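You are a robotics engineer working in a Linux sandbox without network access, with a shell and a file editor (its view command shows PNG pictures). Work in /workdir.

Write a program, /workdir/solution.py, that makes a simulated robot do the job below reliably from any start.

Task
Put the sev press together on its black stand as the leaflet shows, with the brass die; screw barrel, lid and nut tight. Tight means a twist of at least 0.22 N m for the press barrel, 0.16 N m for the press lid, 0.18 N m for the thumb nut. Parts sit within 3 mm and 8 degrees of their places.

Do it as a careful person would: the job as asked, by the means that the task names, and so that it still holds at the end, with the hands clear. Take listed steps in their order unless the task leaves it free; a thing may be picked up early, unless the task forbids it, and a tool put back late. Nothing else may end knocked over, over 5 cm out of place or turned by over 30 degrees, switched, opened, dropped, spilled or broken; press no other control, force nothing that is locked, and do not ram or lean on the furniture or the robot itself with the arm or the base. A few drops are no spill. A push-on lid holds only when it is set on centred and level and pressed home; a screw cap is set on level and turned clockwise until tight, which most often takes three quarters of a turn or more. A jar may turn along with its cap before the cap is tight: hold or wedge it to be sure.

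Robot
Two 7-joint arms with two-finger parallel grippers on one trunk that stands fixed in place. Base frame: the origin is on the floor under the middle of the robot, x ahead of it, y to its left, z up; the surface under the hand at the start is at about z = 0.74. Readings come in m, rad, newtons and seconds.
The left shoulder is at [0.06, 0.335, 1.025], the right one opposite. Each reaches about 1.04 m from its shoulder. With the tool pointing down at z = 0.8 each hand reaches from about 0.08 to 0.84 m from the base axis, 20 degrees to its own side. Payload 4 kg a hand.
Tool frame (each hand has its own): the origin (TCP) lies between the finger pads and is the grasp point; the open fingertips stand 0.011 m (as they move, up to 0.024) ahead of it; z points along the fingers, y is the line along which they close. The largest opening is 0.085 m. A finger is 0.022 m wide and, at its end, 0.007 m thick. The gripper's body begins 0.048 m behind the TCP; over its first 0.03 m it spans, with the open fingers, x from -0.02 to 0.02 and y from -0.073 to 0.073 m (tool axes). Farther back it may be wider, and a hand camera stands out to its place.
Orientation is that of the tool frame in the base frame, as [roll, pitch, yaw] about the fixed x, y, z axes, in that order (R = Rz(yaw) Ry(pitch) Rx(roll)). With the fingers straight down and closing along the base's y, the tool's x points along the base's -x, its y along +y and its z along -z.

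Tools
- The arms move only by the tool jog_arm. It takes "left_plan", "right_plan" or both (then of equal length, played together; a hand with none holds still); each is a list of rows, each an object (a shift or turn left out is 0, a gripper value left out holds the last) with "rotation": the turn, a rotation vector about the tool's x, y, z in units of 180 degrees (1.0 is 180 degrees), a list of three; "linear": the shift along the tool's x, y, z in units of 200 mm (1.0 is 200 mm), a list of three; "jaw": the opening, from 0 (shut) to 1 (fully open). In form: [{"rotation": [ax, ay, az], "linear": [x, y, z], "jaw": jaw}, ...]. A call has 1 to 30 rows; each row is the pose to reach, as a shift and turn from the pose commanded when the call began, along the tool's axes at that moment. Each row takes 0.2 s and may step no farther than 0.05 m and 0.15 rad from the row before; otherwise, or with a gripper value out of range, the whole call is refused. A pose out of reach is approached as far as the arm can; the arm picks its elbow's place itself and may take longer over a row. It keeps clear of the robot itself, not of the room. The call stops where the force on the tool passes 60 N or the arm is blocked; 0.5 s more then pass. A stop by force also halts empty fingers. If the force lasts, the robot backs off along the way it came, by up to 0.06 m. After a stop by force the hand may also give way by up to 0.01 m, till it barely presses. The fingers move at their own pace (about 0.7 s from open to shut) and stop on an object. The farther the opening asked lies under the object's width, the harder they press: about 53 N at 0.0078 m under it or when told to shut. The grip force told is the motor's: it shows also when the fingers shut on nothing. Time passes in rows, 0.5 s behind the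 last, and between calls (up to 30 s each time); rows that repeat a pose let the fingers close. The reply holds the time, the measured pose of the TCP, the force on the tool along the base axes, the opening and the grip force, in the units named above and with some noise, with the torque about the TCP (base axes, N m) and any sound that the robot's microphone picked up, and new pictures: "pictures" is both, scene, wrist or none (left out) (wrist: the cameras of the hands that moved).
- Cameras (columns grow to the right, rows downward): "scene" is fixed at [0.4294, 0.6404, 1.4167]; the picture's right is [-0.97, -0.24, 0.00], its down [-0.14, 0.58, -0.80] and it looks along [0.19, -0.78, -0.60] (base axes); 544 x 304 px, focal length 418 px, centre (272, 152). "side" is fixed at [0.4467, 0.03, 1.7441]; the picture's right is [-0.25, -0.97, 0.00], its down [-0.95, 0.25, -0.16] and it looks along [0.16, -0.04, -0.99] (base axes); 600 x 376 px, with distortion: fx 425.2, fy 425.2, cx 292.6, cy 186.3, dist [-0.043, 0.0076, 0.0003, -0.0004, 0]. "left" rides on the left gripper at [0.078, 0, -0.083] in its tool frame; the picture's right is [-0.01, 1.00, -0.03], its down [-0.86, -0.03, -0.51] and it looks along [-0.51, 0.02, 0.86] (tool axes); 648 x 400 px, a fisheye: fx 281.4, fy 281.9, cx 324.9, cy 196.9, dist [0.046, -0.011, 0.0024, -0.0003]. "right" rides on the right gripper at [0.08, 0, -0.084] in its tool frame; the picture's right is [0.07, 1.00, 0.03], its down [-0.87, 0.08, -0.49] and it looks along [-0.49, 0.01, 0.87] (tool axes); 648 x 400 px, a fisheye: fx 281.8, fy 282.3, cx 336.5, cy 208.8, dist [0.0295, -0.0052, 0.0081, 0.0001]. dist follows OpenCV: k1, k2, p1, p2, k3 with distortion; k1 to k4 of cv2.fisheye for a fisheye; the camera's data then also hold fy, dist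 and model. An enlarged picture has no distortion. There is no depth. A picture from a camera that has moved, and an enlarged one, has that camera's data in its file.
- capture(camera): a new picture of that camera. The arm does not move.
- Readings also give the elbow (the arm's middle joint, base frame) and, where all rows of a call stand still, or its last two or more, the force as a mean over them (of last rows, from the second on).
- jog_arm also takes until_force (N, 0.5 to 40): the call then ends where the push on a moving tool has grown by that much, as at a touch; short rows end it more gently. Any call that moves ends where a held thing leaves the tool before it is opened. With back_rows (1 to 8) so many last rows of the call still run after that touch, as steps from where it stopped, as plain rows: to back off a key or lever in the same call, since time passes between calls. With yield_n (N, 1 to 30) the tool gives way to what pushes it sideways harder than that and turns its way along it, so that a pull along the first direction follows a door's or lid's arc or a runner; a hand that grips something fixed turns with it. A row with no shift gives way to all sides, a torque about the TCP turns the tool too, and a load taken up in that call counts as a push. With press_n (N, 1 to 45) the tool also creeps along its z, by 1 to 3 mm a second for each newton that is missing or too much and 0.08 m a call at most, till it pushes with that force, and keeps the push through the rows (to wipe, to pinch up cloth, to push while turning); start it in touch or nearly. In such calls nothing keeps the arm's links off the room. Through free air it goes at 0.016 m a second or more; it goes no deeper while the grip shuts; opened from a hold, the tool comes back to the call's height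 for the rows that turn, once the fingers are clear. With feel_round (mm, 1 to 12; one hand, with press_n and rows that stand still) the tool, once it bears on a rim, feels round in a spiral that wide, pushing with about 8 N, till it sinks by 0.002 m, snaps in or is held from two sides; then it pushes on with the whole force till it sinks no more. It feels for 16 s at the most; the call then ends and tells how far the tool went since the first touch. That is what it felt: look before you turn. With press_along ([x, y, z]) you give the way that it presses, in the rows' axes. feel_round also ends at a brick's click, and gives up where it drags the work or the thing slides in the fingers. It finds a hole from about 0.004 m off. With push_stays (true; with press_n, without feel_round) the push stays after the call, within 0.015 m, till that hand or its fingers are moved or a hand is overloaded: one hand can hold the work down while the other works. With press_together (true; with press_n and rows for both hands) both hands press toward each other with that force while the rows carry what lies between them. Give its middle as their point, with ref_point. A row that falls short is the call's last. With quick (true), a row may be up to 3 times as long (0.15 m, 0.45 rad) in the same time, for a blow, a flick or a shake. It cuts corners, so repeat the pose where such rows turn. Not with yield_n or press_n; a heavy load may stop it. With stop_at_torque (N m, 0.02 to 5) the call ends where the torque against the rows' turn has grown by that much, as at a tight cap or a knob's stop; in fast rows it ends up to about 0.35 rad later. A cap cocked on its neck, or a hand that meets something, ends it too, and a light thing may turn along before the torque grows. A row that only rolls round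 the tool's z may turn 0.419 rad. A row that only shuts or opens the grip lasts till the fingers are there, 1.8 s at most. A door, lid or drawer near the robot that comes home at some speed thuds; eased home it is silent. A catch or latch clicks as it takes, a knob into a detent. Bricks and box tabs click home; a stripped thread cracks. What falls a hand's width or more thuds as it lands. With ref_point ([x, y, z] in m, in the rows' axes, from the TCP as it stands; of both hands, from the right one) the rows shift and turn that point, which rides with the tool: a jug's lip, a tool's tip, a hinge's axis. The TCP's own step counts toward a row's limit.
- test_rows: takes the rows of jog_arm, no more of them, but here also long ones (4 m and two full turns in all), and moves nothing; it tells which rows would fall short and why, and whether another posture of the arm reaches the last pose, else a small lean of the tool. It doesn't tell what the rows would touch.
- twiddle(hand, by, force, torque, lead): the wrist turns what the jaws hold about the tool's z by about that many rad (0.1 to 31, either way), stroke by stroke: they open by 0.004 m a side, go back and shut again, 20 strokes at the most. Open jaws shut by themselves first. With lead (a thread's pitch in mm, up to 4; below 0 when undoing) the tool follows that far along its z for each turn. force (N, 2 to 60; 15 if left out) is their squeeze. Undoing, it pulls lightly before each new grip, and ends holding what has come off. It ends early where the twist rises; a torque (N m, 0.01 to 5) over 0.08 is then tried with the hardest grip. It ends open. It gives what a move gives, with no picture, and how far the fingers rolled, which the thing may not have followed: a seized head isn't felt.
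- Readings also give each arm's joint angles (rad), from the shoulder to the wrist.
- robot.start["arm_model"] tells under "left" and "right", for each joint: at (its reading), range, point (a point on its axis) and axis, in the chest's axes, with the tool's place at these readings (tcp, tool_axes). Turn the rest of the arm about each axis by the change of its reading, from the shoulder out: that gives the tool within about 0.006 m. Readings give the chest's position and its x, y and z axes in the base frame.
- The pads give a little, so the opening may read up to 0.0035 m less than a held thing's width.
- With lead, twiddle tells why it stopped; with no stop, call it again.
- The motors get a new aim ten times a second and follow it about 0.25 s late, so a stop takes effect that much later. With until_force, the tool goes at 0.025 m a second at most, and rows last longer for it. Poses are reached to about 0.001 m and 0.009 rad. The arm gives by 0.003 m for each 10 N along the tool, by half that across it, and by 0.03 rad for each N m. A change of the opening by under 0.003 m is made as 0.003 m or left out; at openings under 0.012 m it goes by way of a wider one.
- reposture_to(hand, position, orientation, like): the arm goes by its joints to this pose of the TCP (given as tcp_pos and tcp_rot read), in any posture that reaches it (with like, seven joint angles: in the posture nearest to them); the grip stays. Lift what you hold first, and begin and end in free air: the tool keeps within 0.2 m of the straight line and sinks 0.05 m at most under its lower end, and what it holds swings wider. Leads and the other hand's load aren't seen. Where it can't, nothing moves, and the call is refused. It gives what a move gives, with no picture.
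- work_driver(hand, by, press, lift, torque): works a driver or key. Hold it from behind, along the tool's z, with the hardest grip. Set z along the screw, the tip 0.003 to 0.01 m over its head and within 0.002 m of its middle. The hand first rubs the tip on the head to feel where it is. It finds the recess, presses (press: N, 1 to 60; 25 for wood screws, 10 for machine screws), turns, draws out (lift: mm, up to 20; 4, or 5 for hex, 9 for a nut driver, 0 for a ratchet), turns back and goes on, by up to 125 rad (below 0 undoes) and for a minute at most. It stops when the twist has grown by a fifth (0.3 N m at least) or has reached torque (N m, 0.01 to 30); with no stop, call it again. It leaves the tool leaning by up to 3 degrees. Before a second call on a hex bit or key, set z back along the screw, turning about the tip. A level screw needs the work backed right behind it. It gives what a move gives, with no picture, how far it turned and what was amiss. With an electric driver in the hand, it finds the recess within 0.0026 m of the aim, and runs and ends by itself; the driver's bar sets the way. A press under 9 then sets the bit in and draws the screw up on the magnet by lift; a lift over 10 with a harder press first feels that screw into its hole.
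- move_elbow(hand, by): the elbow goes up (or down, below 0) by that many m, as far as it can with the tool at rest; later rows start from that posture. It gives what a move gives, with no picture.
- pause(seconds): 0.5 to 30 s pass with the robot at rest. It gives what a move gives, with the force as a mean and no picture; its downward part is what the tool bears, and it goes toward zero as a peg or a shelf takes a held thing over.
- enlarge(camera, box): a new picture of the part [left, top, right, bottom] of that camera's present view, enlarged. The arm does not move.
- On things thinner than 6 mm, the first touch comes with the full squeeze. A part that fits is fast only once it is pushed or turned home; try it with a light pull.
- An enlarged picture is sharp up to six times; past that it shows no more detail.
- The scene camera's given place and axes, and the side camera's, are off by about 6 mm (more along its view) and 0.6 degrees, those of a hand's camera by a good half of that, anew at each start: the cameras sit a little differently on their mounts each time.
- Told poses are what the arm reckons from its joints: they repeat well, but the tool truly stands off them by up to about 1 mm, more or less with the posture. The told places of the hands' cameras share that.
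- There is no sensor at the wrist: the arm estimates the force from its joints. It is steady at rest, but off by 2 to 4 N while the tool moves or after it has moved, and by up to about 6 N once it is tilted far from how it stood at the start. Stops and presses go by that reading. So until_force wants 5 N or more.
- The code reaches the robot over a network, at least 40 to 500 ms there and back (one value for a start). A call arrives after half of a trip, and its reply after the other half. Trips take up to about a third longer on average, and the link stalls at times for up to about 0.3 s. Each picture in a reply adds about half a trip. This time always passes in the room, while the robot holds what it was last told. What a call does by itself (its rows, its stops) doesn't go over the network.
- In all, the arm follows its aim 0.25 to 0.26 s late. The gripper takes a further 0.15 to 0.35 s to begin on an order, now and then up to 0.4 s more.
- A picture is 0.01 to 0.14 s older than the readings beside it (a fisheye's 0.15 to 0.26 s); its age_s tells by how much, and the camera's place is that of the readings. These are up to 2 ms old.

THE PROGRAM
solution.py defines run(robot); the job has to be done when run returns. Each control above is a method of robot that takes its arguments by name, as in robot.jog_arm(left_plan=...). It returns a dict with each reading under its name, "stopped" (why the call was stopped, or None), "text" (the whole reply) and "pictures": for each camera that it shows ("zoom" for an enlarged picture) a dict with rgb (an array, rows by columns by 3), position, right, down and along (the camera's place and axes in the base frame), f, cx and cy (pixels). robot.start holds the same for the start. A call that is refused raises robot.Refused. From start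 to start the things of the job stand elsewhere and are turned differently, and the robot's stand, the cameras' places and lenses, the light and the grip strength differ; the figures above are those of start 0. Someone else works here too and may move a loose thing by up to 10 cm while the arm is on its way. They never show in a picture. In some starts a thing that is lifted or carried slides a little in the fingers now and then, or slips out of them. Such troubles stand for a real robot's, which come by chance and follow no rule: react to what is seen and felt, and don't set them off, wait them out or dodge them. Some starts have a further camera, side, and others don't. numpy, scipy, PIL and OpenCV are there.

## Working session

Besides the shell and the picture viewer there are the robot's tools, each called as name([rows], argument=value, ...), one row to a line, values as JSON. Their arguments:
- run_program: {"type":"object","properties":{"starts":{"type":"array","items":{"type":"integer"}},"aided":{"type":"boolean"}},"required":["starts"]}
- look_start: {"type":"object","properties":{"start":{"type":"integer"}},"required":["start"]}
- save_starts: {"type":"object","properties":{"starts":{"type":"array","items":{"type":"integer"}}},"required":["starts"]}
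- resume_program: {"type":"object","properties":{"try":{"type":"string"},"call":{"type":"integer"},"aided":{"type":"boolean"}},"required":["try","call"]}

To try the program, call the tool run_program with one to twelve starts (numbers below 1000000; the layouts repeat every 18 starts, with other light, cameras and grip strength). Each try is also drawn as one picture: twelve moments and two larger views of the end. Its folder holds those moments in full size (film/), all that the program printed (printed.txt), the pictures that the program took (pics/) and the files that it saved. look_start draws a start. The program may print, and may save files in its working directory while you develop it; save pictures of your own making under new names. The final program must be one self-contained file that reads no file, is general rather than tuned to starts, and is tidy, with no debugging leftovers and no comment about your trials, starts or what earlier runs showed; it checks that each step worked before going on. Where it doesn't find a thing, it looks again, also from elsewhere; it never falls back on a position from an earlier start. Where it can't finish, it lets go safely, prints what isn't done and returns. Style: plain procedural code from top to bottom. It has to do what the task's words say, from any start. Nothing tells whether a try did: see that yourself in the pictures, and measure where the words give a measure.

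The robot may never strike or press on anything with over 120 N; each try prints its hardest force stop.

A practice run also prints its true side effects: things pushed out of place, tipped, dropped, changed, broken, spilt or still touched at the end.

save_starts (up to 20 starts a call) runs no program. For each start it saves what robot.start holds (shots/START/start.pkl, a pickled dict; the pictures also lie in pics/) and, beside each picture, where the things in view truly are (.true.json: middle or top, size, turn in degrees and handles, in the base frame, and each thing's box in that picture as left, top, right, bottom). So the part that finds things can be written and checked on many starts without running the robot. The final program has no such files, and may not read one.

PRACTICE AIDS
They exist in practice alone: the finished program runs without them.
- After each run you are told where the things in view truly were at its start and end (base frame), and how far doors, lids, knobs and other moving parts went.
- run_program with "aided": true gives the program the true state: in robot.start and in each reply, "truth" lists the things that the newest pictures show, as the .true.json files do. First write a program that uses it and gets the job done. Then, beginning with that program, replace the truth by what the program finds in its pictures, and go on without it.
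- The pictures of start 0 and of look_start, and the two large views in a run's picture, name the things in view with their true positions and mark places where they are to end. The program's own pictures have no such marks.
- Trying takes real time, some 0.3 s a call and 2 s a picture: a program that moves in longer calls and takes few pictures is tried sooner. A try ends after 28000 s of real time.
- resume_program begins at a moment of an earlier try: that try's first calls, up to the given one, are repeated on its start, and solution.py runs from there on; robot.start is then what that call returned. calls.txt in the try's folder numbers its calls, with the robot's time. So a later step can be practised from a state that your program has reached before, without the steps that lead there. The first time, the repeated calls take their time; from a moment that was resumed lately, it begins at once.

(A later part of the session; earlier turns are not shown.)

```bash
cd /workdir && cat mk.sh && cat src/a_motion.py src/b_vision.py src/c_shapes.py
```

```text
#!/bin/bash
cd /workdir; cat src/[a-y]_*.py "$@" > solution.py; python -c "import solution" && rm -rf __pycache__
"""Puts the sev press together on its stand, working from the pictures of the two hand cameras."""
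from contextlib import suppress
from types import SimpleNamespace

import cv2
import numpy as np
from scipy import ndimage
from scipy.optimize import least_squares
from scipy.spatial import cKDTree
from scipy.spatial.transform import Rotation

UP = np.array([0.0, 0.0, 1.0])
LEVEL = np.eye(3)
QUARTER = np.pi / 2
HANDS = ("left", "right")
OTHER = {"left": "right", "right": "left"}
SIDE = {"left": 1.0, "right": -1.0}
FULL_GAP = 0.085
UPPER_ARM, FOREARM = 0.42, 0.315
WRIST_BACK = 0.31      # from the TCP back to the wrist joint
ARM_REACH = 0.722      # from the shoulder to the wrist joint, with a reserve
ARM_FOLDED = 0.4       # with the wrist joint nearer than this, the elbow swings out

S = SimpleNamespace()  # the robot, its last readings and all that has been found out so far


class Trouble(Exception):
    """A step did not go as planned, and may be tried again."""


class Lost(Exception):
    """The job can't go on."""


# ---------------------------------------------------------------- poses and moves
# A pose is [x, y, z, heading, lean, roll]. The camera stands on the side of the heading, and the
# fingers swing toward that side by the lean. With no roll they close along a level line.

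def wrap(angle):
    return (angle + np.pi) % (2 * np.pi) - np.pi


def toward(heading):
    return np.array([np.cos(heading), np.sin(heading), 0.0])


def spin(angle):
    return Rotation.from_rotvec(UP * angle).as_matrix()


def tilted(angle):
    return Rotation.from_rotvec([0, angle, 0]).as_matrix()


def axes(heading, lean, roll=0.0):
    return Rotation.from_euler("ZXY", [heading, roll, -lean]).as_matrix() * [1, -1, -1]


def apart(one, other):
    return np.hypot(one[0] - other[0], one[1] - other[1])


def shifted(pose, by):
    return np.r_[pose[:3] + by, pose[3:]]


def swung(pose, centre, angle):
    """A pose turned about the upright line through a centre."""
    return np.r_[centre + spin(angle) @ (pose[:3] - centre), pose[3] + angle, pose[4:]]


def bearing(hand, point):
    return np.arctan2(point[1] - S.shoulder[hand][1], point[0] - S.shoulder[hand][0])


def outward(hand, point, heading):
    """A heading, counted so that the wrist never turns through its stop."""
    return bearing(hand, point) + wrap(heading - bearing(hand, point))


def tool(hand):
    """The measured place and axes of a tool."""
    turn = Rotation.from_euler("xyz", S.read[hand + "_tcp_rot"])
    return np.array(S.read[hand + "_tcp_pos"]), turn.as_matrix()


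def pose_of(hand):
    """The pose that a hand was last sent to."""
    place, turn = S.aim[hand]
    heading, roll, back = Rotation.from_matrix(turn * [1, -1, -1]).as_euler("ZXY")
    return np.r_[place, outward(hand, place, heading), -back, roll]


def call(name, **arguments):
    reply = getattr(S.robot, name)(**arguments)
    if "left_tcp_pos" in reply:
        S.read = reply
    return reply


def steps(start, poses, step=0.045, turn=0.14):
    """Cuts the way through some poses into pieces that are short enough for rows."""
    out = []
    for pose in poses:
        change = pose - start
        angle = np.linalg.norm(change[3:]) * (1 + max(abs(start[5]), abs(pose[5])) / 2)
        count = int(max(np.linalg.norm(change[:3]) / step, angle / turn) - 1e-6) + 1
        out += [start + change * (k + 1) / count for k in range(count)]
        start = pose
    return out


def rows_for(hand, poses, gap=None):
    place, turn = S.aim[hand]
    rows = []
    for pose in poses:
        rotation = Rotation.from_matrix(turn.T @ axes(*pose[3:])).as_rotvec()
        rows.append({"linear": (turn.T @ (pose[:3] - place) / 0.2).tolist(), "rotation": (rotation / np.pi).tolist()})
        if gap is not None:
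            rows[-1]["jaw"] = float(np.clip(gap / FULL_GAP, 0, 1))
    return rows


def arm_at(hand, joints):
    """For some joint angles: the tool's place and axes, and a point on each joint's axis and its direction."""
    model, shift, turn, points, lines = S.arms[hand], S.chest, LEVEL, [], []
    swings = Rotation.from_rotvec((joints - model["at"])[:, None] * model["axis"]).as_matrix()
    for point, line, swing in zip(model["point"], model["axis"], swings):
        points.append(shift + turn @ point)
        lines.append(turn @ line)
        shift, turn = points[-1] - turn @ swing @ point, turn @ swing
    return shift + turn @ model["tcp"], turn @ np.transpose(model["tool_axes"]), np.array(points), np.array(lines)


def off_walls(points):
    return np.minimum(points[..., 1] - S.walls[0], S.walls[1] - points[..., 1])


def safe_rows(hand, poses):
    """How many poses an arm can go through before its elbow nears a wall, its joints moving no more than they must."""
    joints = np.array(S.read[hand + "_joint angles"])
    least = min(off_walls(arm_at(hand, joints)[2][3]) - 0.002, 0.085)
    for count, pose in enumerate(poses):
        for share in (3, 2, 1, 1):
            place, turn, points, lines = arm_at(hand, joints)
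            miss = np.r_[pose[:3] - place, Rotation.from_matrix(axes(*pose[3:]) @ turn.T).as_rotvec()]
            effect = np.hstack([np.cross(lines, place - points), lines])
            joints += effect @ np.linalg.solve(effect.T @ effect + 1e-4 * np.eye(6), miss / share)
        if off_walls(points[3]) < least:
            return count
    return np.inf


def raise_elbow(hand):
    with suppress(S.robot.Refused):
        call("move_elbow", hand=hand, by=0.3)


def play(ways, gap=None, **options):
    """Plays lists of row poses, one for each hand that moves, and ends at the first stop."""
    count, last = max(len(way) for way in ways.values()), 0
    while last < count:
        first, last = last, min(last + 30, count)
        for hand, way in ways.items():
            if safe_rows(hand, way[first:first + 3]) < 3:
                note("   >> elbow guard", hand, np.array(S.read[hand + "_elbow"]), S.walls)
                raise_elbow(hand)
            last = min(last, first + safe_rows(hand, way[first:last]))
            if last == first:
                raise Trouble(f"the {hand} elbow would come too near a wall")
        parts = {hand: [way[min(k, len(way) - 1)] for k in range(first, last)] for hand, way in ways.items()}
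        plans = {hand + "_plan": rows_for(hand, part, gap) for hand, part in parts.items()}
        reply = call("jog_arm", **plans, **{**options, **({"pictures": "none"} if last < count else {})})
        for hand, part in parts.items():
            S.aim[hand] = (part[-1][:3], axes(*part[-1][3:]))
            if reply["stopped"] or "press_n" in options or f"{hand} hand out of reach" in reply["text"]:
                S.aim[hand] = tool(hand)
        if "left the tool" in str(reply["stopped"]):
            S.holds.clear()
            raise Trouble("a part has slipped out of the fingers")
        if reply["stopped"]:
            break
    return reply


def move(hand, *poses, gap=None, step=0.045, turn=0.14, **options):
    return play({hand: steps(pose_of(hand), poses, step, turn)}, gap, **options)


def can_follow(hand, poses):
    chosen = [poses[k] for k in np.unique(np.linspace(0, len(poses) - 1, 30).astype(int))]
    try:
        text = call("test_rows", **{hand + "_plan": rows_for(hand, chosen)})["text"]
    except S.robot.Refused as refusal:
        note("test refused", refusal)
        return False
    note("test", text[:150])
    return "every row is in reach" in text and safe_rows(hand, poses) >= len(poses)


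def gap_of(hand):
    return S.read[hand + "_finger_gap"]


def force_of(hand):
    return S.read[hand + "_grip_force"]


def grip(hand, gap):
    call("jog_arm", **{hand + "_plan": [{"jaw": float(np.clip(gap / FULL_GAP, 0, 1))}]})
    return gap_of(hand)


def stretch(hand, pose):
    """How far the wrist joint is from the shoulder."""
    return np.linalg.norm(pose[:3] - axes(*pose[3:])[:, 2] * WRIST_BACK - S.shoulder[hand])


def strain(hand, pose):
    """How awkward a pose is for an arm with its elbow up; infinite where it can't be had."""
    turn = axes(*pose[3:])
    wrist = pose[:3] - turn[:, 2] * WRIST_BACK
    length = stretch(hand, pose)
    if not ARM_FOLDED - 0.07 < length <= ARM_REACH:
        return np.inf
    slope = (np.arcsin((wrist - S.shoulder[hand])[2] / length)
             - np.arccos((length ** 2 + FOREARM ** 2 - UPPER_ARM ** 2) / (2 * length * FOREARM)))
    forearm = (toward(bearing(hand, wrist)) * np.cos(slope) + UP * np.sin(slope)) @ turn
    bend, roll = np.arccos(forearm[2]), np.arctan2(forearm[1], forearm[0])
    if bend > 1.9 or abs(roll) > 2.7:
        return np.inf
    return 15 * max(length - 0.69, ARM_FOLDED + 0.02 - length, 0) + 3 * max(0.35 - bend, 0) + 0.12 * roll ** 2


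def within_reach(hand, pose):
    """The pose, shifted toward the shoulder or away from it as far as needed."""
    pose = pose.copy()
    for _ in range(20):
        length = stretch(hand, pose)
        excess = length - np.clip(length, ARM_FOLDED - 0.07, ARM_REACH)
        if excess == 0:
            break
        pose[:3] -= (excess + 0.0005 * np.sign(excess)) * toward(bearing(hand, pose))
    return pose


def begin(robot):
    S.robot, S.read = robot, robot.start
    S.chest, S.arms = np.array(robot.start["chest position"]), robot.start["arm_model"]
    S.shoulder = {hand: S.chest + S.arms[hand]["point"][1] for hand in HANDS}
    S.aim = {hand: tool(hand) for hand in HANDS}
    S.mount = {hand: np.zeros(6) for hand in HANDS}
    S.wide, S.table_tone, S.axis, S.lying, S.holds = {}, {}, {}, {}, {}
    S.built, S.tried, S.decoys = [], [], {name: [] for name in PARTS}
    S.mishaps = 0
    S.handle = 0.0
    S.table = 0.74
    S.middle = 0.1
    S.walls = GRID[0, [0, -1], 1]
    S.room = np.ones((*GRID.shape[:2], 1))


def rest_pose(hand):
    return np.array([0.46, S.middle + SIDE[hand] * 0.29, 1.06, 0, 0.3, 0])


def straighten(hand):
    """Brings an arm to rest by its joints, with the elbow up and a little inward."""
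    pose, side = rest_pose(hand), SIDE[hand]
    for swivel in (1.2, 1.1, 1.3, 0.8, 0.4):
        with suppress(S.robot.Refused):
            call("reposture_to", hand=hand, position=pose[:3].tolist(),
                 orientation=Rotation.from_matrix(axes(*pose[3:])).as_euler("xyz").tolist(),
                 like=[-swivel * side, 0.2, -swivel * side, 1.8, 0.2 * side, 1.05, 0])
            S.aim[hand] = (pose[:3], axes(*pose[3:]))
            note("straighten", hand, swivel, S.read[hand + "_elbow"])
            return


def elbow_out(hand):
    """How far an elbow has swung outward from the upright plane through the shoulder and the wrist."""
    place, turn = tool(hand)
    return (S.read[hand + "_elbow"] - S.shoulder[hand]) @ toward(bearing(hand, place - turn[:, 2] * WRIST_BACK) + SIDE[hand] * QUARTER)


# ---------------------------------------------------------------- pictures

def mounted(view, mount):
    """The place and axes of a view's camera, with a shift and turn on its bracket."""
    turn = view.tool[1]
    twist = turn @ Rotation.from_rotvec(mount[3:]).as_matrix() @ turn.T
    return view.told_eye + turn @ mount[:3], twist @ view.told_axes


def make_view(hand, picture, held_at, gap):
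    view = SimpleNamespace(hand=hand, lens=picture, rgb=np.asarray(picture["rgb"]), tool=held_at)
    view.told_eye = np.array(picture["position"], float)
    view.told_axes = np.column_stack([picture[key] for key in ("right", "down", "along")])
    view.eye, view.axes = mounted(view, S.mount[hand])
    view.tone = np.log(view.rgb.astype(np.float32) + 12)
    smooth = cv2.GaussianBlur(view.tone, (0, 0), 0.7 if "model" in picture else 1.2)
    view.du = cv2.Sobel(smooth, -1, 1, 0) / 8
    view.dv = cv2.Sobel(smooth, -1, 0, 1) / 8
    uu, vv, uv = (view.du ** 2).sum(2), (view.dv ** 2).sum(2), (view.du * view.dv).sum(2)
    view.slope = np.sqrt(uu + vv)
    view.grain = max(float(np.percentile(view.slope, 25)), 0.002)
    view.edges = {0: np.dstack([uu - vv, 2 * uv]) / (uu + vv + (5 * view.grain) ** 2)[..., None]}
    view.clear = np.ones_like(view.slope)
    for box in finger_boxes(gap):
        blank(view, held_at[0] + box_points(-box[0], *box, 0.02) @ held_at[1].T)
    return view


def blank(view, corners):
    """Marks what a convex thing covers in a view as hidden."""
    cv2.fillConvexPoly(view.clear, cv2.convexHull(np.clip(project(view, corners), -9000, 9000).astype(np.int32)), 0)


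def project(view, points, camera=None):
    eye, turn = camera or (view.eye, view.axes)
    lens = view.lens
    local = (points - eye) @ turn
    if lens.get("model") == "fisheye":
        off = np.hypot(local[..., 0], local[..., 1]) + 1e-12
        angle = np.arctan2(off, local[..., 2])
        scale = angle * np.polyval([*lens["dist"][::-1], 1], angle ** 2) / off
    else:
        scale = 1 / np.maximum(local[..., 2], 1e-4)
    focal = np.array([lens["f"], lens.get("fy", lens["f"])])
    return local[..., :2] * scale[..., None] * focal + [lens["cx"] - 0.5, lens["cy"] - 0.5]


def read_at(image, pixels, outside=0.0):
    """An image's values at a two-dimensional array of pixel places."""
    return cv2.remap(image, pixels.astype(np.float32), None, cv2.INTER_LINEAR,
                     borderMode=cv2.BORDER_CONSTANT, borderValue=(outside,) * 4)


def disc(radius):
    span = np.arange(-int(radius), int(radius) + 1)
    return (np.hypot(*np.meshgrid(span, span)) <= radius).astype(np.uint8)


def colour_against(view, ground):
    """How much lighter, redder and yellower than some ground each pixel is."""
    red, green, blue = cv2.split(cv2.GaussianBlur(view.tone, (0, 0), 0.6) - ground)
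    return np.dstack([(red + green + blue) / 3, red - green, green - blue])


def mark_table(view):
    """Finds the bare table in a wide view, and every pixel's colour as against the table's."""
    calm = (cv2.GaussianBlur(view.slope, (0, 0), 0.8) < 2.5 * view.grain + 0.012).astype(np.uint8)
    calm[view.rgb.max(2) < 25] = 0
    count, labels, stats, _ = cv2.connectedComponentsWithStats(cv2.erode(calm, disc(3)), connectivity=4)
    height, width = calm.shape
    middle = np.bincount(labels[:height * 3 // 4, width // 4:width * 3 // 4].ravel(), minlength=count)
    core = (labels == 1 + middle[1:].argmax()).astype(np.uint8)
    small = cv2.resize(np.dstack([view.tone, np.ones_like(view.slope)]) * core[..., None], None,
                       fx=0.25, fy=0.25, interpolation=cv2.INTER_AREA)
    spread = sum(cv2.GaussianBlur(small, (0, 0), size) * share for size, share in ((2, 1), (6, 0.03), (40, 0.001)))
    ground = cv2.resize(spread[..., :3] / (spread[..., 3:] + 1e-12), (width, height))
    S.table_tone[view.hand] = np.median(view.tone[core > 0], 0)
    view.colour, view.bare = colour_against(view, ground), cv2.dilate(core, disc(4.5)).astype(np.float32)


def wide_view(hand, reply):
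    S.wide[hand] = make_view(hand, reply["pictures"][hand], tool(hand), gap_of(hand))
    return S.wide[hand]


def close_view(hand, point, radius):
    """An enlarged picture of what lies round a point."""
    wide, (place, turn) = S.wide[hand], tool(hand)
    as_then = wide.tool[0] + wide.tool[1] @ turn.T @ (point - place)
    half = min(radius / np.linalg.norm(as_then - wide.eye) * wide.lens["f"], 190)
    middle = np.clip(project(wide, as_then), half, np.array(wide.rgb.shape[1::-1]) - half)
    reply = call("enlarge", camera=hand, box=[int(value) for value in np.r_[middle - half, middle + half]])
    view = make_view(hand, reply["pictures"]["zoom"], tool(hand), gap_of(hand))
    view.colour, view.bare = colour_against(view, S.table_tone[hand]), 0
    return view


def camera_on(hand):
    """Where a hand's camera is, in the tool's frame."""
    wide = S.wide[hand]
    return wide.tool[1].T @ (wide.eye - wide.tool[0])


def viewpoint(hand, eye, heading, lean):
    """The pose that brings a hand's camera to a place, or near it."""
    return within_reach(hand, np.r_[eye - axes(heading, lean) @ camera_on(hand), heading, lean, 0])


# ---------------------------------------------------------------- shapes, and fitting them to pictures
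# Round things are given by their section: (radius, height above the foot) in mm.

SECTIONS = {
    "neck": [(18.9, 0), (26.2, 3.2)],
    "die": [(0, 0), (22.5, 0), (22.5, 11), (19.8, 11), (19.8, 2), (0, 2)],
    "ring": [(23.4, 0), (26.7, 0), (26.7, 8), (23.4, 8)],
    "barrel": [(28, 0), (30.4, -0.4), (30.4, 20.8), (25.4, 24.8), (25.4, 118.6), (22.5, 118.2), (22.5, 19), (28, 19)],
    "plunger": [(0, 0), (21.6, 0), (21.6, 10.5), (5.9, 10.5), (5.9, 125), (4, 126), (4, 154), (3, 156), (0, 156)],
    "stud": [(0, 143), (4, 143), (4, 154.5), (3, 156), (0, 156)],
    "lid": [(26, 0), (29.4, 0), (29.4, 18), (6.7, 18), (6.7, 14), (26, 14)],
    "buffer": [(6.6, 0.5), (12.9, 0.4), (12.9, 13.6), (6.6, 13.5)],
    "washer": [(4.7, 0), (11.9, 0), (11.9, 2), (4.7, 2)],
    "nut": [(5, 0.2), (13.8, 0.6), (13.8, 11.4), (5, 11.8)],
}
# Other things are given by chains of straight edges, in mm. The pads are in the tool's frame.
CHAINS = {
    "handle": [[(11, 60, 14), (-11, 60, 14), (-11, -60, 14), (11, -60, 14), (11, 60, 14)],
               [(4.7, 4.7, 18), (-4.7, 4.7, 18), (-4.7, -4.7, 18), (4.7, -4.7, 18), (4.7, 4.7, 18)]],
    "rest": [[(20, 20, 3), (-20, 20, 3), (-20, -20, 3), (20, -20, 3), (20, 20, 3)],
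             [(12, 3.8, 14), (17.6, 3.8, 14), (17.6, -3.8, 14), (12, -3.8, 14)],
             [(-12, 3.8, 14), (-17.6, 3.8, 14), (-17.6, -3.8, 14), (-12, -3.8, 14)]],
    "plate": [[(54, 69, 8), (-54, 69, 8), (-54, -69, 8), (54, -69, 8), (54, 69, 8)]],
    "pads": [np.multiply(chain, [1, side, 1]) for side in (1, -1) for chain in (
        [(11, 42.6, -26.2), (11, 49.4, -26.2), (11, 49.4, 11)], [(9.8, 42.6, 9.4), (9.8, 49.4, 9.4)],
        [(11, 42.6, 11), (-11, 42.6, 11), (-11, 42.6, -26.2)])],
}
NECK = 0.079   # from the table up to the ledge in the neck
LOOSE = [0.004, 0.004, 0.004, 0.001, 0.001, 0.05]


def height_of(name):
    return max(corner[-1] for corner in SECTIONS.get(name) or CHAINS[name][-1]) / 1000


def outline(name, eye):
    """Points on those edges of a thing that show from the eye, and the edges' directions (its own frame)."""
    points, directions = [], []
    for chain in CHAINS.get(name, []):
        for start, end in zip(np.array(chain[:-1]) / 1000, np.array(chain[1:]) / 1000):
            share = np.linspace(0.15, 0.85, 10 + int(np.linalg.norm(end - start) / 0.005))[:, None]
            points.append(start + share * (end - start))
            directions.append((end - start) / np.linalg.norm(end - start) + 0 * share)
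    if points:
        return np.vstack(points), np.vstack(directions)
    section = np.array(SECTIONS[name]) / 1000
    for (radius, height), (next_radius, next_height) in zip(section, np.roll(section, -1, 0)):
        if radius == 0:
            continue
        angle = np.linspace(0, 2 * np.pi, 24 + int(radius * 1200), endpoint=False)
        points.append(np.column_stack([radius * np.cos(angle), radius * np.sin(angle), height + 0 * angle]))
        directions.append(np.column_stack([-np.sin(angle), np.cos(angle), 0 * angle]))
        if radius == next_radius and next_height > height + 0.01 and np.hypot(*eye[:2]) > max(2 * radius, 0.3 * abs(eye[2])):
            for sign in (1, -1):
                side = toward(np.arctan2(eye[1], eye[0]) + sign * np.arccos(radius / np.hypot(*eye[:2])))
                heights = np.arange(height + 0.002, next_height - 0.001, 0.003)[:, None]
                points.append(radius * side + heights * UP)
                directions.append(UP + 0 * heights)
    points, directions = np.vstack(points), np.vstack(directions)
    solid = cv2.fillPoly(np.zeros((900, 200), np.uint8), [np.round(section * 5000 + [0, 50]).astype(np.int32)], 255)
    rays = (eye - points) / np.linalg.norm(eye - points, axis=1)[:, None]
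    ways = points[:, None] + rays[:, None] * np.arange(0.001, 0.12, 0.001)[:, None]
    cells = np.dstack([np.hypot(ways[..., 0], ways[..., 1]), ways[..., 2]]) * 5000 + [0, 50]
    shown = read_at(cv2.erode(solid, None), cells).max(1) < 128
    return points[shown], directions[shown]


def outline_in(view, name, place, turn):
    """A thing's outline in a view: points in its own frame, their pixels, and the edges' normals there."""
    own, directions = outline(name, turn.T @ (view.eye - place))
    pixels = project(view, place + own @ turn.T)
    along = project(view, place + (own + directions * 1e-4) @ turn.T) - pixels
    normals = along[:, ::-1] * [1, -1] / (np.linalg.norm(along, axis=1)[:, None] + 1e-12)
    clear = read_at(view.clear, pixels[None])[0] > 0.5
    return own[clear], pixels[clear], normals[clear]


def edge_scores(view, name, place, turn, shifts, blur=0.0):
    """How well a thing's outline lies on the edges of a view (0 to 1), for each of some shifts."""
    own, _, normals = outline_in(view, name, place, turn)
    if len(own) < 12:
        return np.zeros(len(shifts))
    size = round(blur * view.lens["f"] / np.linalg.norm(place - view.eye))
    if size not in view.edges:
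        crest = view.slope / (cv2.dilate(view.slope, disc(2)) + 1e-9)
        view.edges[size] = cv2.GaussianBlur(view.edges[0] * crest[..., None] ** 2, (0, 0), size)
    seen = read_at(view.edges[size], project(view, place + own @ turn.T + np.asarray(shifts)[:, None]))
    doubled = np.column_stack([normals[:, 0] ** 2 - normals[:, 1] ** 2, 2 * normals[:, 0] * normals[:, 1]])
    return (seen * doubled).sum(2).mean(1)


def level_shifts(reach, spacing):
    ticks = np.arange(-round(reach / spacing), round(reach / spacing) + 1) * spacing
    return np.array([[x, y, 0] for x in ticks for y in ticks if np.hypot(x, y) <= reach * 1.01])


def nearest_edges(view, name, place, turn, window):
    """For each point of an outline, the strongest edge close by: point, pixel, normal and weight (1/px)."""
    own, pixels, normals = outline_in(view, name, place, turn)
    if not len(own):
        return own, pixels, normals, np.zeros(0)
    per_metre = view.lens["f"] / np.linalg.norm(place + own @ turn.T - view.eye, axis=1)
    share = np.linspace(-1, 1, 41)
    probes = pixels[:, None] + normals[:, None] * (np.maximum(window * per_metre, 1.5)[:, None] * share)[..., None]
    across = read_at(view.du, probes) * normals[:, None, :1] + read_at(view.dv, probes) * normals[:, None, 1:]
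    strength = np.linalg.norm(across, axis=2) / view.grain
    peaks = (strength == ndimage.maximum_filter1d(strength, 3, axis=1)) & (abs(share) < 1)
    merit = peaks * strength / (strength + 8) * np.exp(-share ** 2)
    rows, best = np.arange(len(own)), merit.argmax(1)
    weights = np.clip((strength * peaks)[rows, best] / 6 - 0.3, 0, 1)
    return own, probes[rows, best], normals, weights / np.maximum(per_metre * window / 4, 0.3)


def score_of(views, name, place, turn):
    """How well a thing fits some views. Views from different postures may disagree a little."""
    leeway = level_shifts(0.0015 * (np.linalg.norm(views[0].eye - views[-1].eye) > 0.01), 0.00025)
    shown = np.array([len(outline_in(view, name, place, turn)[0]) for view in views])
    whole = sum(len(outline(name, turn.T @ (view.eye - place))[0]) for view in views)
    scores = [edge_scores(view, name, place, turn, leeway @ view.axes.T).max() for view in views]
    return shown @ scores / max(shown.sum(), whole / 2)


def fit_shape(views, name, place, turn, slack, frame, windows):
    """Fits a thing's place and axes to the edges; slack is how far each shift and turn may well be off."""
    middle = UP * height_of(name) / 2

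    def moved(change):
        new_turn = Rotation.from_rotvec(frame @ (change[3:] * slack[3:])).as_matrix() @ turn
        return place + frame @ (change[:3] * slack[:3]) + (turn - new_turn) @ middle, new_turn

    def misfit(change, found):
        new_place, new_turn = moved(change)
        off = np.concatenate([((project(view, new_place + own @ new_turn.T) - pixels) * normals).sum(1) * weights
                              for view, (own, pixels, normals, weights) in zip(views, found)])
        return np.r_[0.4 * np.sign(off) * np.sqrt(np.log1p(off ** 2)), change]

    change = np.zeros(6)
    for window in windows:
        found = [nearest_edges(view, name, *moved(change), window) for view in views]
        change = least_squares(misfit, change, args=(found,), max_nfev=15).x
    place, turn = moved(change)
    return SimpleNamespace(name=name, place=place, turn=turn, score=score_of(views, name, place, turn))


def locate(views, name, place, turn, reach, slack, twists=(0,), depth=0.0, frame=LEVEL, seeds=4):
    """Searches for a thing along a frame's x and y, round its z, and in depth, and fits it."""
    spacing = np.clip(reach / 10, 0.0004, 0.0018)
    sight = (views[0].eye - place) / np.linalg.norm(views[0].eye - place)
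    shifts = np.vstack([level_shifts(reach, spacing) @ frame.T + sight * rise
                        for rise in np.arange(-depth, depth + 1e-6, 0.004)])
    middle = turn[:, 2] * height_of(name) / 2
    tries = [(place + middle - twist @ middle, twist @ turn)
             for twist in Rotation.from_rotvec(np.outer(twists, frame[:, 2])).as_matrix()]
    scores = np.array([sum(edge_scores(view, name, *start, shifts, spacing / 2) for view in views) for start in tries])
    fits = []
    for _ in range(seeds):
        which, shift = np.unravel_index(scores.argmax(), scores.shape)
        fits.append(fit_shape(views, name, tries[which][0] + shifts[shift], tries[which][1], np.array(slack), frame,
                              (spacing + 0.0008, 0.001, 0.0006)))
        scores[:, np.linalg.norm(np.cross(shifts - shifts[shift], sight), axis=1) < 1.6 * spacing] = -np.inf
    return max(fits, key=lambda fit: fit.score)
```

```bash
cd /workdir && cat src/d_room.py src/e_find.py
```

```text
# ---------------------------------------------------------------- room for the hands

CELL = 0.002
CORNER = np.array([0.1, -0.7])
GRID = np.dstack([*np.meshgrid(CORNER[0] + CELL * np.arange(520), CORNER[1] + CELL * np.arange(760), indexing="ij"),
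                  np.zeros((520, 760))])
COARSE = GRID[2::5, 2::5]
PATCH = GRID[:101, :101] - GRID[50, 50]
LEVELS = np.array([2, 11, 19, 28, 40, 52, 61, 72, 85, 110, 135, 160, 180, 200, 220, 235, 250, 900]) / 1000


def tip(gap):
    """How far the fingertips stand ahead of the TCP."""
    return np.interp(gap, [0, 0.025, 0.045, 0.06, 0.07, 0.085], [0.024, 0.0233, 0.0214, 0.0184, 0.0158, 0.0105])


def finger_boxes(gap):
    """Boxes round the fingers and the palm: half the width in x, then the ranges of y and z."""
    end, inner = tip(gap), gap / 2
    boxes = [(0.011, inner, inner + 0.007, end - 0.038, end),
             (0.008, inner + 0.007, inner + 0.015, end - 0.045, end - 0.018),
             (0.019, inner + 0.002, inner + 0.031, end - 0.062, end - 0.042),
             (0.019, inner * 0.6, inner * 0.5 + 0.05, -0.062, end - 0.062),
             (0.02, 0, 0.064 + gap * 0.1, -0.085, -0.052)]
    return boxes + [(x, -y1, -y0, z0, z1) for x, y0, y1, z0, z1 in boxes]


def box_points(x0, x1, y0, y1, z0, z1, spacing):
    ticks = [np.linspace(low, high, int((high - low) / spacing) + 2) for low, high in ((x0, x1), (y0, y1), (z0, z1))]
    points = np.stack(np.meshgrid(*ticks, indexing="ij"), -1)
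    skin = np.ones(points.shape[:3], bool)
    skin[1:-1, 1:-1, 1:-1] = False
    return points[skin]


def tube_points(radius, z0, z1, spacing):
    angle, z = np.meshgrid(np.arange(0, 2 * np.pi, spacing / radius), np.linspace(z0, z1, int((z1 - z0) / spacing) + 2))
    return np.stack([radius * np.cos(angle), radius * np.sin(angle), z], -1).reshape(-1, 3)


def hand_points(gap):
    """Points on the fingers, the wrist and the cameras, in the tool's frame."""
    fingers = [box_points(-box[0], *box, 0.009 if box[4] > -0.01 else 0.016) for box in finger_boxes(gap)]
    return np.vstack(fingers + [tube_points(0.041, -0.14, -0.08, 0.02), tube_points(0.048, -0.36, -0.14, 0.03),
                                box_points(0.066, 0.105, -0.018, 0.018, -0.118, -0.075, 0.02),
                                box_points(-0.061, -0.04, -0.03, 0.03, -0.125, -0.074, 0.02),
                                box_points(0.04, 0.085, -0.047, 0.047, -0.19, -0.135, 0.03)])


def body_points(name):
    """Points on a part, in its own frame."""
    if name == "handle":
        return box_points(-0.011, 0.011, -0.06, 0.06, 0, 0.018, 0.012)
    section = np.array(SECTIONS[name]) / 1000
    return np.vstack([tube_points(max(radius, next_radius), height, next_height, 0.012)
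                      for (radius, height), (next_radius, next_height) in zip(section, section[1:]) if next_height > height])


def fine(coarse):
    return cv2.resize(coarse.astype(np.float32), GRID.shape[1::-1])


def outside(offsets, size, twist, radius=None):
    """How far some offsets from its middle lie outside a rectangle with round corners."""
    radius = radius or min(size) / 2
    beyond = np.maximum(abs(offsets @ spin(twist))[..., :2] - np.array(size) / 2 + radius, 0)
    return np.hypot(beyond[..., 0], beyond[..., 1]) - radius


def off_plate(points):
    return outside(points - S.stand, (0.138, 0.108), S.long_side, 0.001)


def carve(views):
    """How high things may be at the most: no bare table shows through them in any view."""
    heights, solid = np.zeros(GRID.shape[:2]), np.ones(GRID.shape[:2], bool)
    for low, high in zip(LEVELS, LEVELS[1:]):
        for view in views:
            solid &= read_at(view.bare * view.clear, fine(project(view, COARSE + UP * (S.table + low)))) < 0.5
        heights[solid] = high
    return heights


def press_blocks(built):
    """The stand and the parts on it as upright blocks, by name."""
    def block(size, bottom, top, along=0, across=0, twist=S.long_side):
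        centre = S.stand + spin(twist) @ [along, across, 0] / 1000
        return SimpleNamespace(centre=centre, shape=(np.divide(size, 1000), twist, 0.001 * (size[0] != size[1])),
                               bottom=bottom / 1000, top=top / 1000)

    ahead = -27 * np.sign(np.sin(S.long_side))
    blocks = {"front": block((138, 54), 0, 8, across=-ahead), "back": block((138, 54), 0, 8, across=ahead),
              "bridge": block((122, 28), 61, 71), "disc": block((74, 74), 61, 71), "neck": block((54, 54), 71, 84),
              "leg": block((10, 28), 0, 71, along=56), "other leg": block((10, 28), 0, 71, along=-56),
              "barrel": block((60, 60), 71, 190), "plunger": block((14, 14), 190, 247), "lid": block((60, 60), 178, 196),
              "buffer": block((26, 26), 196, 210), "handle": block((124, 24), 215, 233, twist=S.handle)}
    return {name: value for name, value in blocks.items() if name in built or name not in PARTS}


def map_room(built, without=None, hollow=False):
    """Maps how far each place is from the things at each level. Only a hollow map has room under the bridge."""
    heights = S.heights * (off_plate(GRID) > 0.01)
    if without:
        heights *= off_part(without) > (0.028 if on_rest(without) else 0.016)
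    rows = np.arange(len(heights))[:, None] * CELL
    behind_bare = rows - np.maximum.accumulate(np.where(heights == 0, rows, -9), axis=0)
    heights = np.minimum(heights, 0.03 + 1.8 * behind_bare) * (behind_bare < 9)   # the leaflets lean back
    heights[off_walls(GRID) < 0.07] = LEVELS[-1]
    for part in S.lying.values():
        if not without or part.name != without.name:
            off, top = off_part(part), part.stance[1] + min(part.stance[1], height_of(part.name) / 2 + 0.02)
            if part.name == "plunger" and part.stance[0] == 0:
                off += 0.013
            heights = np.maximum(heights, top * (off < 0))
    free = heights <= LEVELS[:-1, None, None]
    for block in press_blocks(built).values():
        free[(LEVELS[:-1] < block.top) & (LEVELS[1:] > block.bottom * hollow)] &= outside(GRID - block.centre, *block.shape) > 0
    S.room = np.dstack([cv2.distanceTransform(level.astype(np.uint8), cv2.DIST_L2, 5) * CELL for level in free])


def placed(pose, points):
    return pose[:3] + points @ axes(*pose[3:]).T


def room_at(points):
    """How far some points are from the things on the table."""
    rows, columns = np.clip(np.round((points[:, :2] - CORNER) / CELL), 0, np.array(GRID.shape[:2]) - 1).astype(int).T
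    heights = np.maximum(points[:, 2:] - S.table, LEVELS[0])
    return np.hypot(S.room[rows, columns], heights - np.clip(heights, LEVELS[:-1], LEVELS[1:])).min()


def clearance(pose, points):
    return room_at(placed(pose, points))


def route(hand, start, goal, points, low=False):
    """Row poses for a way that goes up, across and down, no higher than the things between ask for."""
    way = np.array([start] + steps(start, [goal], 0.03))
    if low:
        way[:, 2] = np.where(np.hypot(*(way[:, :3] - S.stand).T[:2]) < 0.13, way[:, 2].max(), way[:, 2].min())
    for pose in way:
        pose[2] += max(S.table + 0.035 - placed(pose, points)[:, 2].min(), 0)
        while clearance(within_reach(hand, pose), points) < 0.02 and pose[2] < S.table + 0.42:
            pose[2] += 0.01
    heights = ndimage.maximum_filter1d(way[:, 2], 3)
    way[:, 2] = np.minimum(np.maximum.accumulate(heights), np.maximum.accumulate(heights[::-1])[::-1])
    return steps(start, [within_reach(hand, pose) for pose in steps(start, [*way, goal])[:-1]] + [goal, goal])


def riding(hand, gap):
    """Points on a hand and on what it holds."""
    hold = S.holds.get(hand)
    return np.vstack([hand_points(gap), hold.points]) if hold else hand_points(gap)


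def travel(hand, goal, gap=None):
    """Goes to a pose, over whatever lies between. A load is kept low over the table, and the elbow up."""
    start, points = pose_of(hand), riding(hand, max(gap or 0, gap_of(hand)))
    way = route(hand, start, goal, points, low=hand in S.holds)
    if hand in S.holds and not can_follow(hand, way):
        way = route(hand, start, goal, points)
    for leg in np.array_split(way, 1 if hand in S.holds else 1 + int(np.linalg.norm((goal - start)[3:]) / 0.8)):
        if play({hand: leg}, gap)["stopped"]:
            raise Trouble(f"the {hand} arm was stopped on its way: {S.read['stopped']}")
        if elbow_out(hand) > 0.07:
            raise_elbow(hand)
    # After a stop, the pose that the robot holds to may differ from the one that was read then.
    if np.linalg.norm(tool(hand)[0] - goal[:3]) > 0.002 or abs(tool(hand)[1] - axes(*goal[3:])).max() > 0.014:
        note("SHORT", (tool(hand)[0] - goal[:3]) * 1000, np.abs(tool(hand)[1] - axes(*goal[3:])).max())
        S.aim[hand] = tool(hand)
        move(hand, goal, goal)


def at_rest(hand):
    return np.linalg.norm(pose_of(hand) - rest_pose(hand)) < 0.01


def park(hand, afresh=False):
    """Takes a hand out of the way, and untwists its arm if need be."""
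    if afresh or not at_rest(hand):
        if play({hand: route(hand, pose_of(hand), rest_pose(hand), riding(hand, gap_of(hand)))})["stopped"]:
            raise Trouble(f"the {hand} arm was stopped on its way back: {S.read['stopped']}")
        joints = S.read[hand + "_joint angles"]
        twisted = abs(joints[0]) > 1.9 or max(abs(joints[4]), abs(joints[6])) > 1.4 or min(joints[1], joints[5]) < 0
        if afresh or twisted or not -0.15 < elbow_out(hand) < 0.03:
            straighten(hand)


# ---------------------------------------------------------------- finding things

SURVEY_SHIFTS = [(0, 0), (-0.08, 0.02), (0.03, 0.08)]


def survey(shift):
    """Both hands look down on the table from four places each."""
    for hand in HANDS:
        park(hand)
    views = []
    for x, y in ((0.5, 0.31), (0.69, 0.11), (0.69, 0.3), (0.5, 0.11)):
        ways = {}
        for hand, across in zip(HANDS, (y, y - 0.38)):
            pose = np.array([x + shift[0], S.middle + across + shift[1], S.table + 0.31, 0, 0.4, 0])
            ways[hand] = steps(pose_of(hand), [within_reach(hand, pose)] * 2)
        reply = play(ways, FULL_GAP, pictures="wrist")
        if reply["stopped"]:
            raise Trouble("the arms were stopped while looking: " + reply["stopped"])
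        views += [wide_view(hand, reply) for hand in HANDS]
    for view in views:
        mark_table(view)
    return views


def from_above(views, rate, height):
    """A map of the table with a rating of the colours seen at some height, steep views counting most."""
    total, weights = 0, 1e-9
    points = COARSE + UP * (S.table + height)
    for view in views:
        pixels = fine(project(view, points))
        steep = (view.eye[2] - points[..., 2]) / np.linalg.norm(view.eye - points, axis=2)
        weight = read_at(view.clear, pixels) * fine(steep ** 12)
        total, weights = total + weight * read_at(rate(view), pixels), weights + weight
    return (total / weights).astype(np.float32)


def peaks(image, spacing, count):
    """The places of the highest peaks of a map."""
    rows, columns = np.nonzero((image == cv2.dilate(image, disc(spacing / CELL))) & (image > 0.02))
    order = np.argsort(-image[rows, columns])[:count]
    return GRID[rows[order], columns[order]] + UP * S.table


def steepest(views, point, count):
    """The views that look most nearly straight down on a point, with no finger in the way."""
    patch = point + level_shifts(0.02, 0.01)[None]
    clear = [view for view in views if read_at(view.clear, project(view, patch)).mean() > 0.9]
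    return sorted(clear, key=lambda view: np.linalg.norm(view.eye - point))[:count]


def ramp(value, low, high):
    return np.clip((value - low) / (high - low), 0, 1)


def black(view):
    light, red, yellow = cv2.split(view.colour)
    return ramp(light, -0.3, -0.55) * ramp(np.hypot(red, yellow), 0.35, 0.2)


def find_stand(views):
    """The middle of the stand's neck and the heading of the stand's long side, or None."""
    dark = from_above(views, black, 0.008)
    rating = 1.8 * cv2.blur(dark, (55, 55)) - 1.8 * cv2.blur(dark, (95, 95))
    found = []
    for spot in peaks(rating, 0.06, 3):
        near = steepest(views, spot + UP * NECK, 4)
        if len(near) > 1:
            found += [(locate(near, "neck", spot + UP * (NECK + rise), LEVEL, 0.018, LOOSE), near)
                      for rise in (-0.012, -0.006, 0, 0.006, 0.012)]
    if not found:
        return None
    neck, near = max(found, key=lambda fit: fit[0].score)
    plate = locate(near, "plate", neck.place - UP * NECK, LEVEL, 0.01, LOOSE, np.arange(-1.57, 1.57, 0.04))
    note("stand", neck.place, neck.score, plate.score)
    return (neck.place, twist_of(plate.turn) + QUARTER) if min(neck.score, plate.score) > 0.3 else None


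def fit_mount(pad_view, neck_views, neck):
    """How a camera really sits on its hand, and where the neck is for that arm; None if they don't show."""
    still = [0.004, 0.004, 0.01, 0.003, 0.003, 0.003]
    slack = np.array([0.004, 0.003, 0.006, 0.006, 0.006, 0.006])
    pad_view.clear[:] = 1

    def misfit(values, found):
        out = [values[:6]]
        for view, (own, pixels, normals, weights) in found:
            points = view.tool[0] + own @ view.tool[1].T if view is pad_view else neck + values[6:] / 1000 + own
            off = project(view, points, mounted(view, values[:6] * slack)) - pixels
            out.append((off * normals).sum(1) * weights * (0.5 if view is pad_view else 0.25))
        return np.concatenate(out)

    values = np.zeros(9)
    for reach, depth in ((0.014, 0.024), (0.003, 0)):
        pads = locate([pad_view], "pads", *pad_view.tool, reach, still, depth=depth)
        necks = [locate([view], "neck", neck + values[6:] / 1000, LEVEL, reach, still, depth=depth) for view in neck_views]
        least = max(0.85 * max(fit.score for fit in necks), 0.5)
        note("mount scores", np.array([fit.score for fit in [pads] + necks]))
        found = [(view, nearest_edges(view, fit.name, fit.place, fit.turn, 0.0006))
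                 for view, fit in zip([pad_view] + neck_views, [pads] + necks) if fit.score > (0.5 if fit is pads else least)]
        if len(found) < 4:
            return None
        values = least_squares(misfit, values, args=(found,), loss="soft_l1").x
        for view in [pad_view] + neck_views:
            view.eye, view.axes = mounted(view, values[:6] * slack)
    return values[:6] * slack, neck + values[6:] / 1000
```

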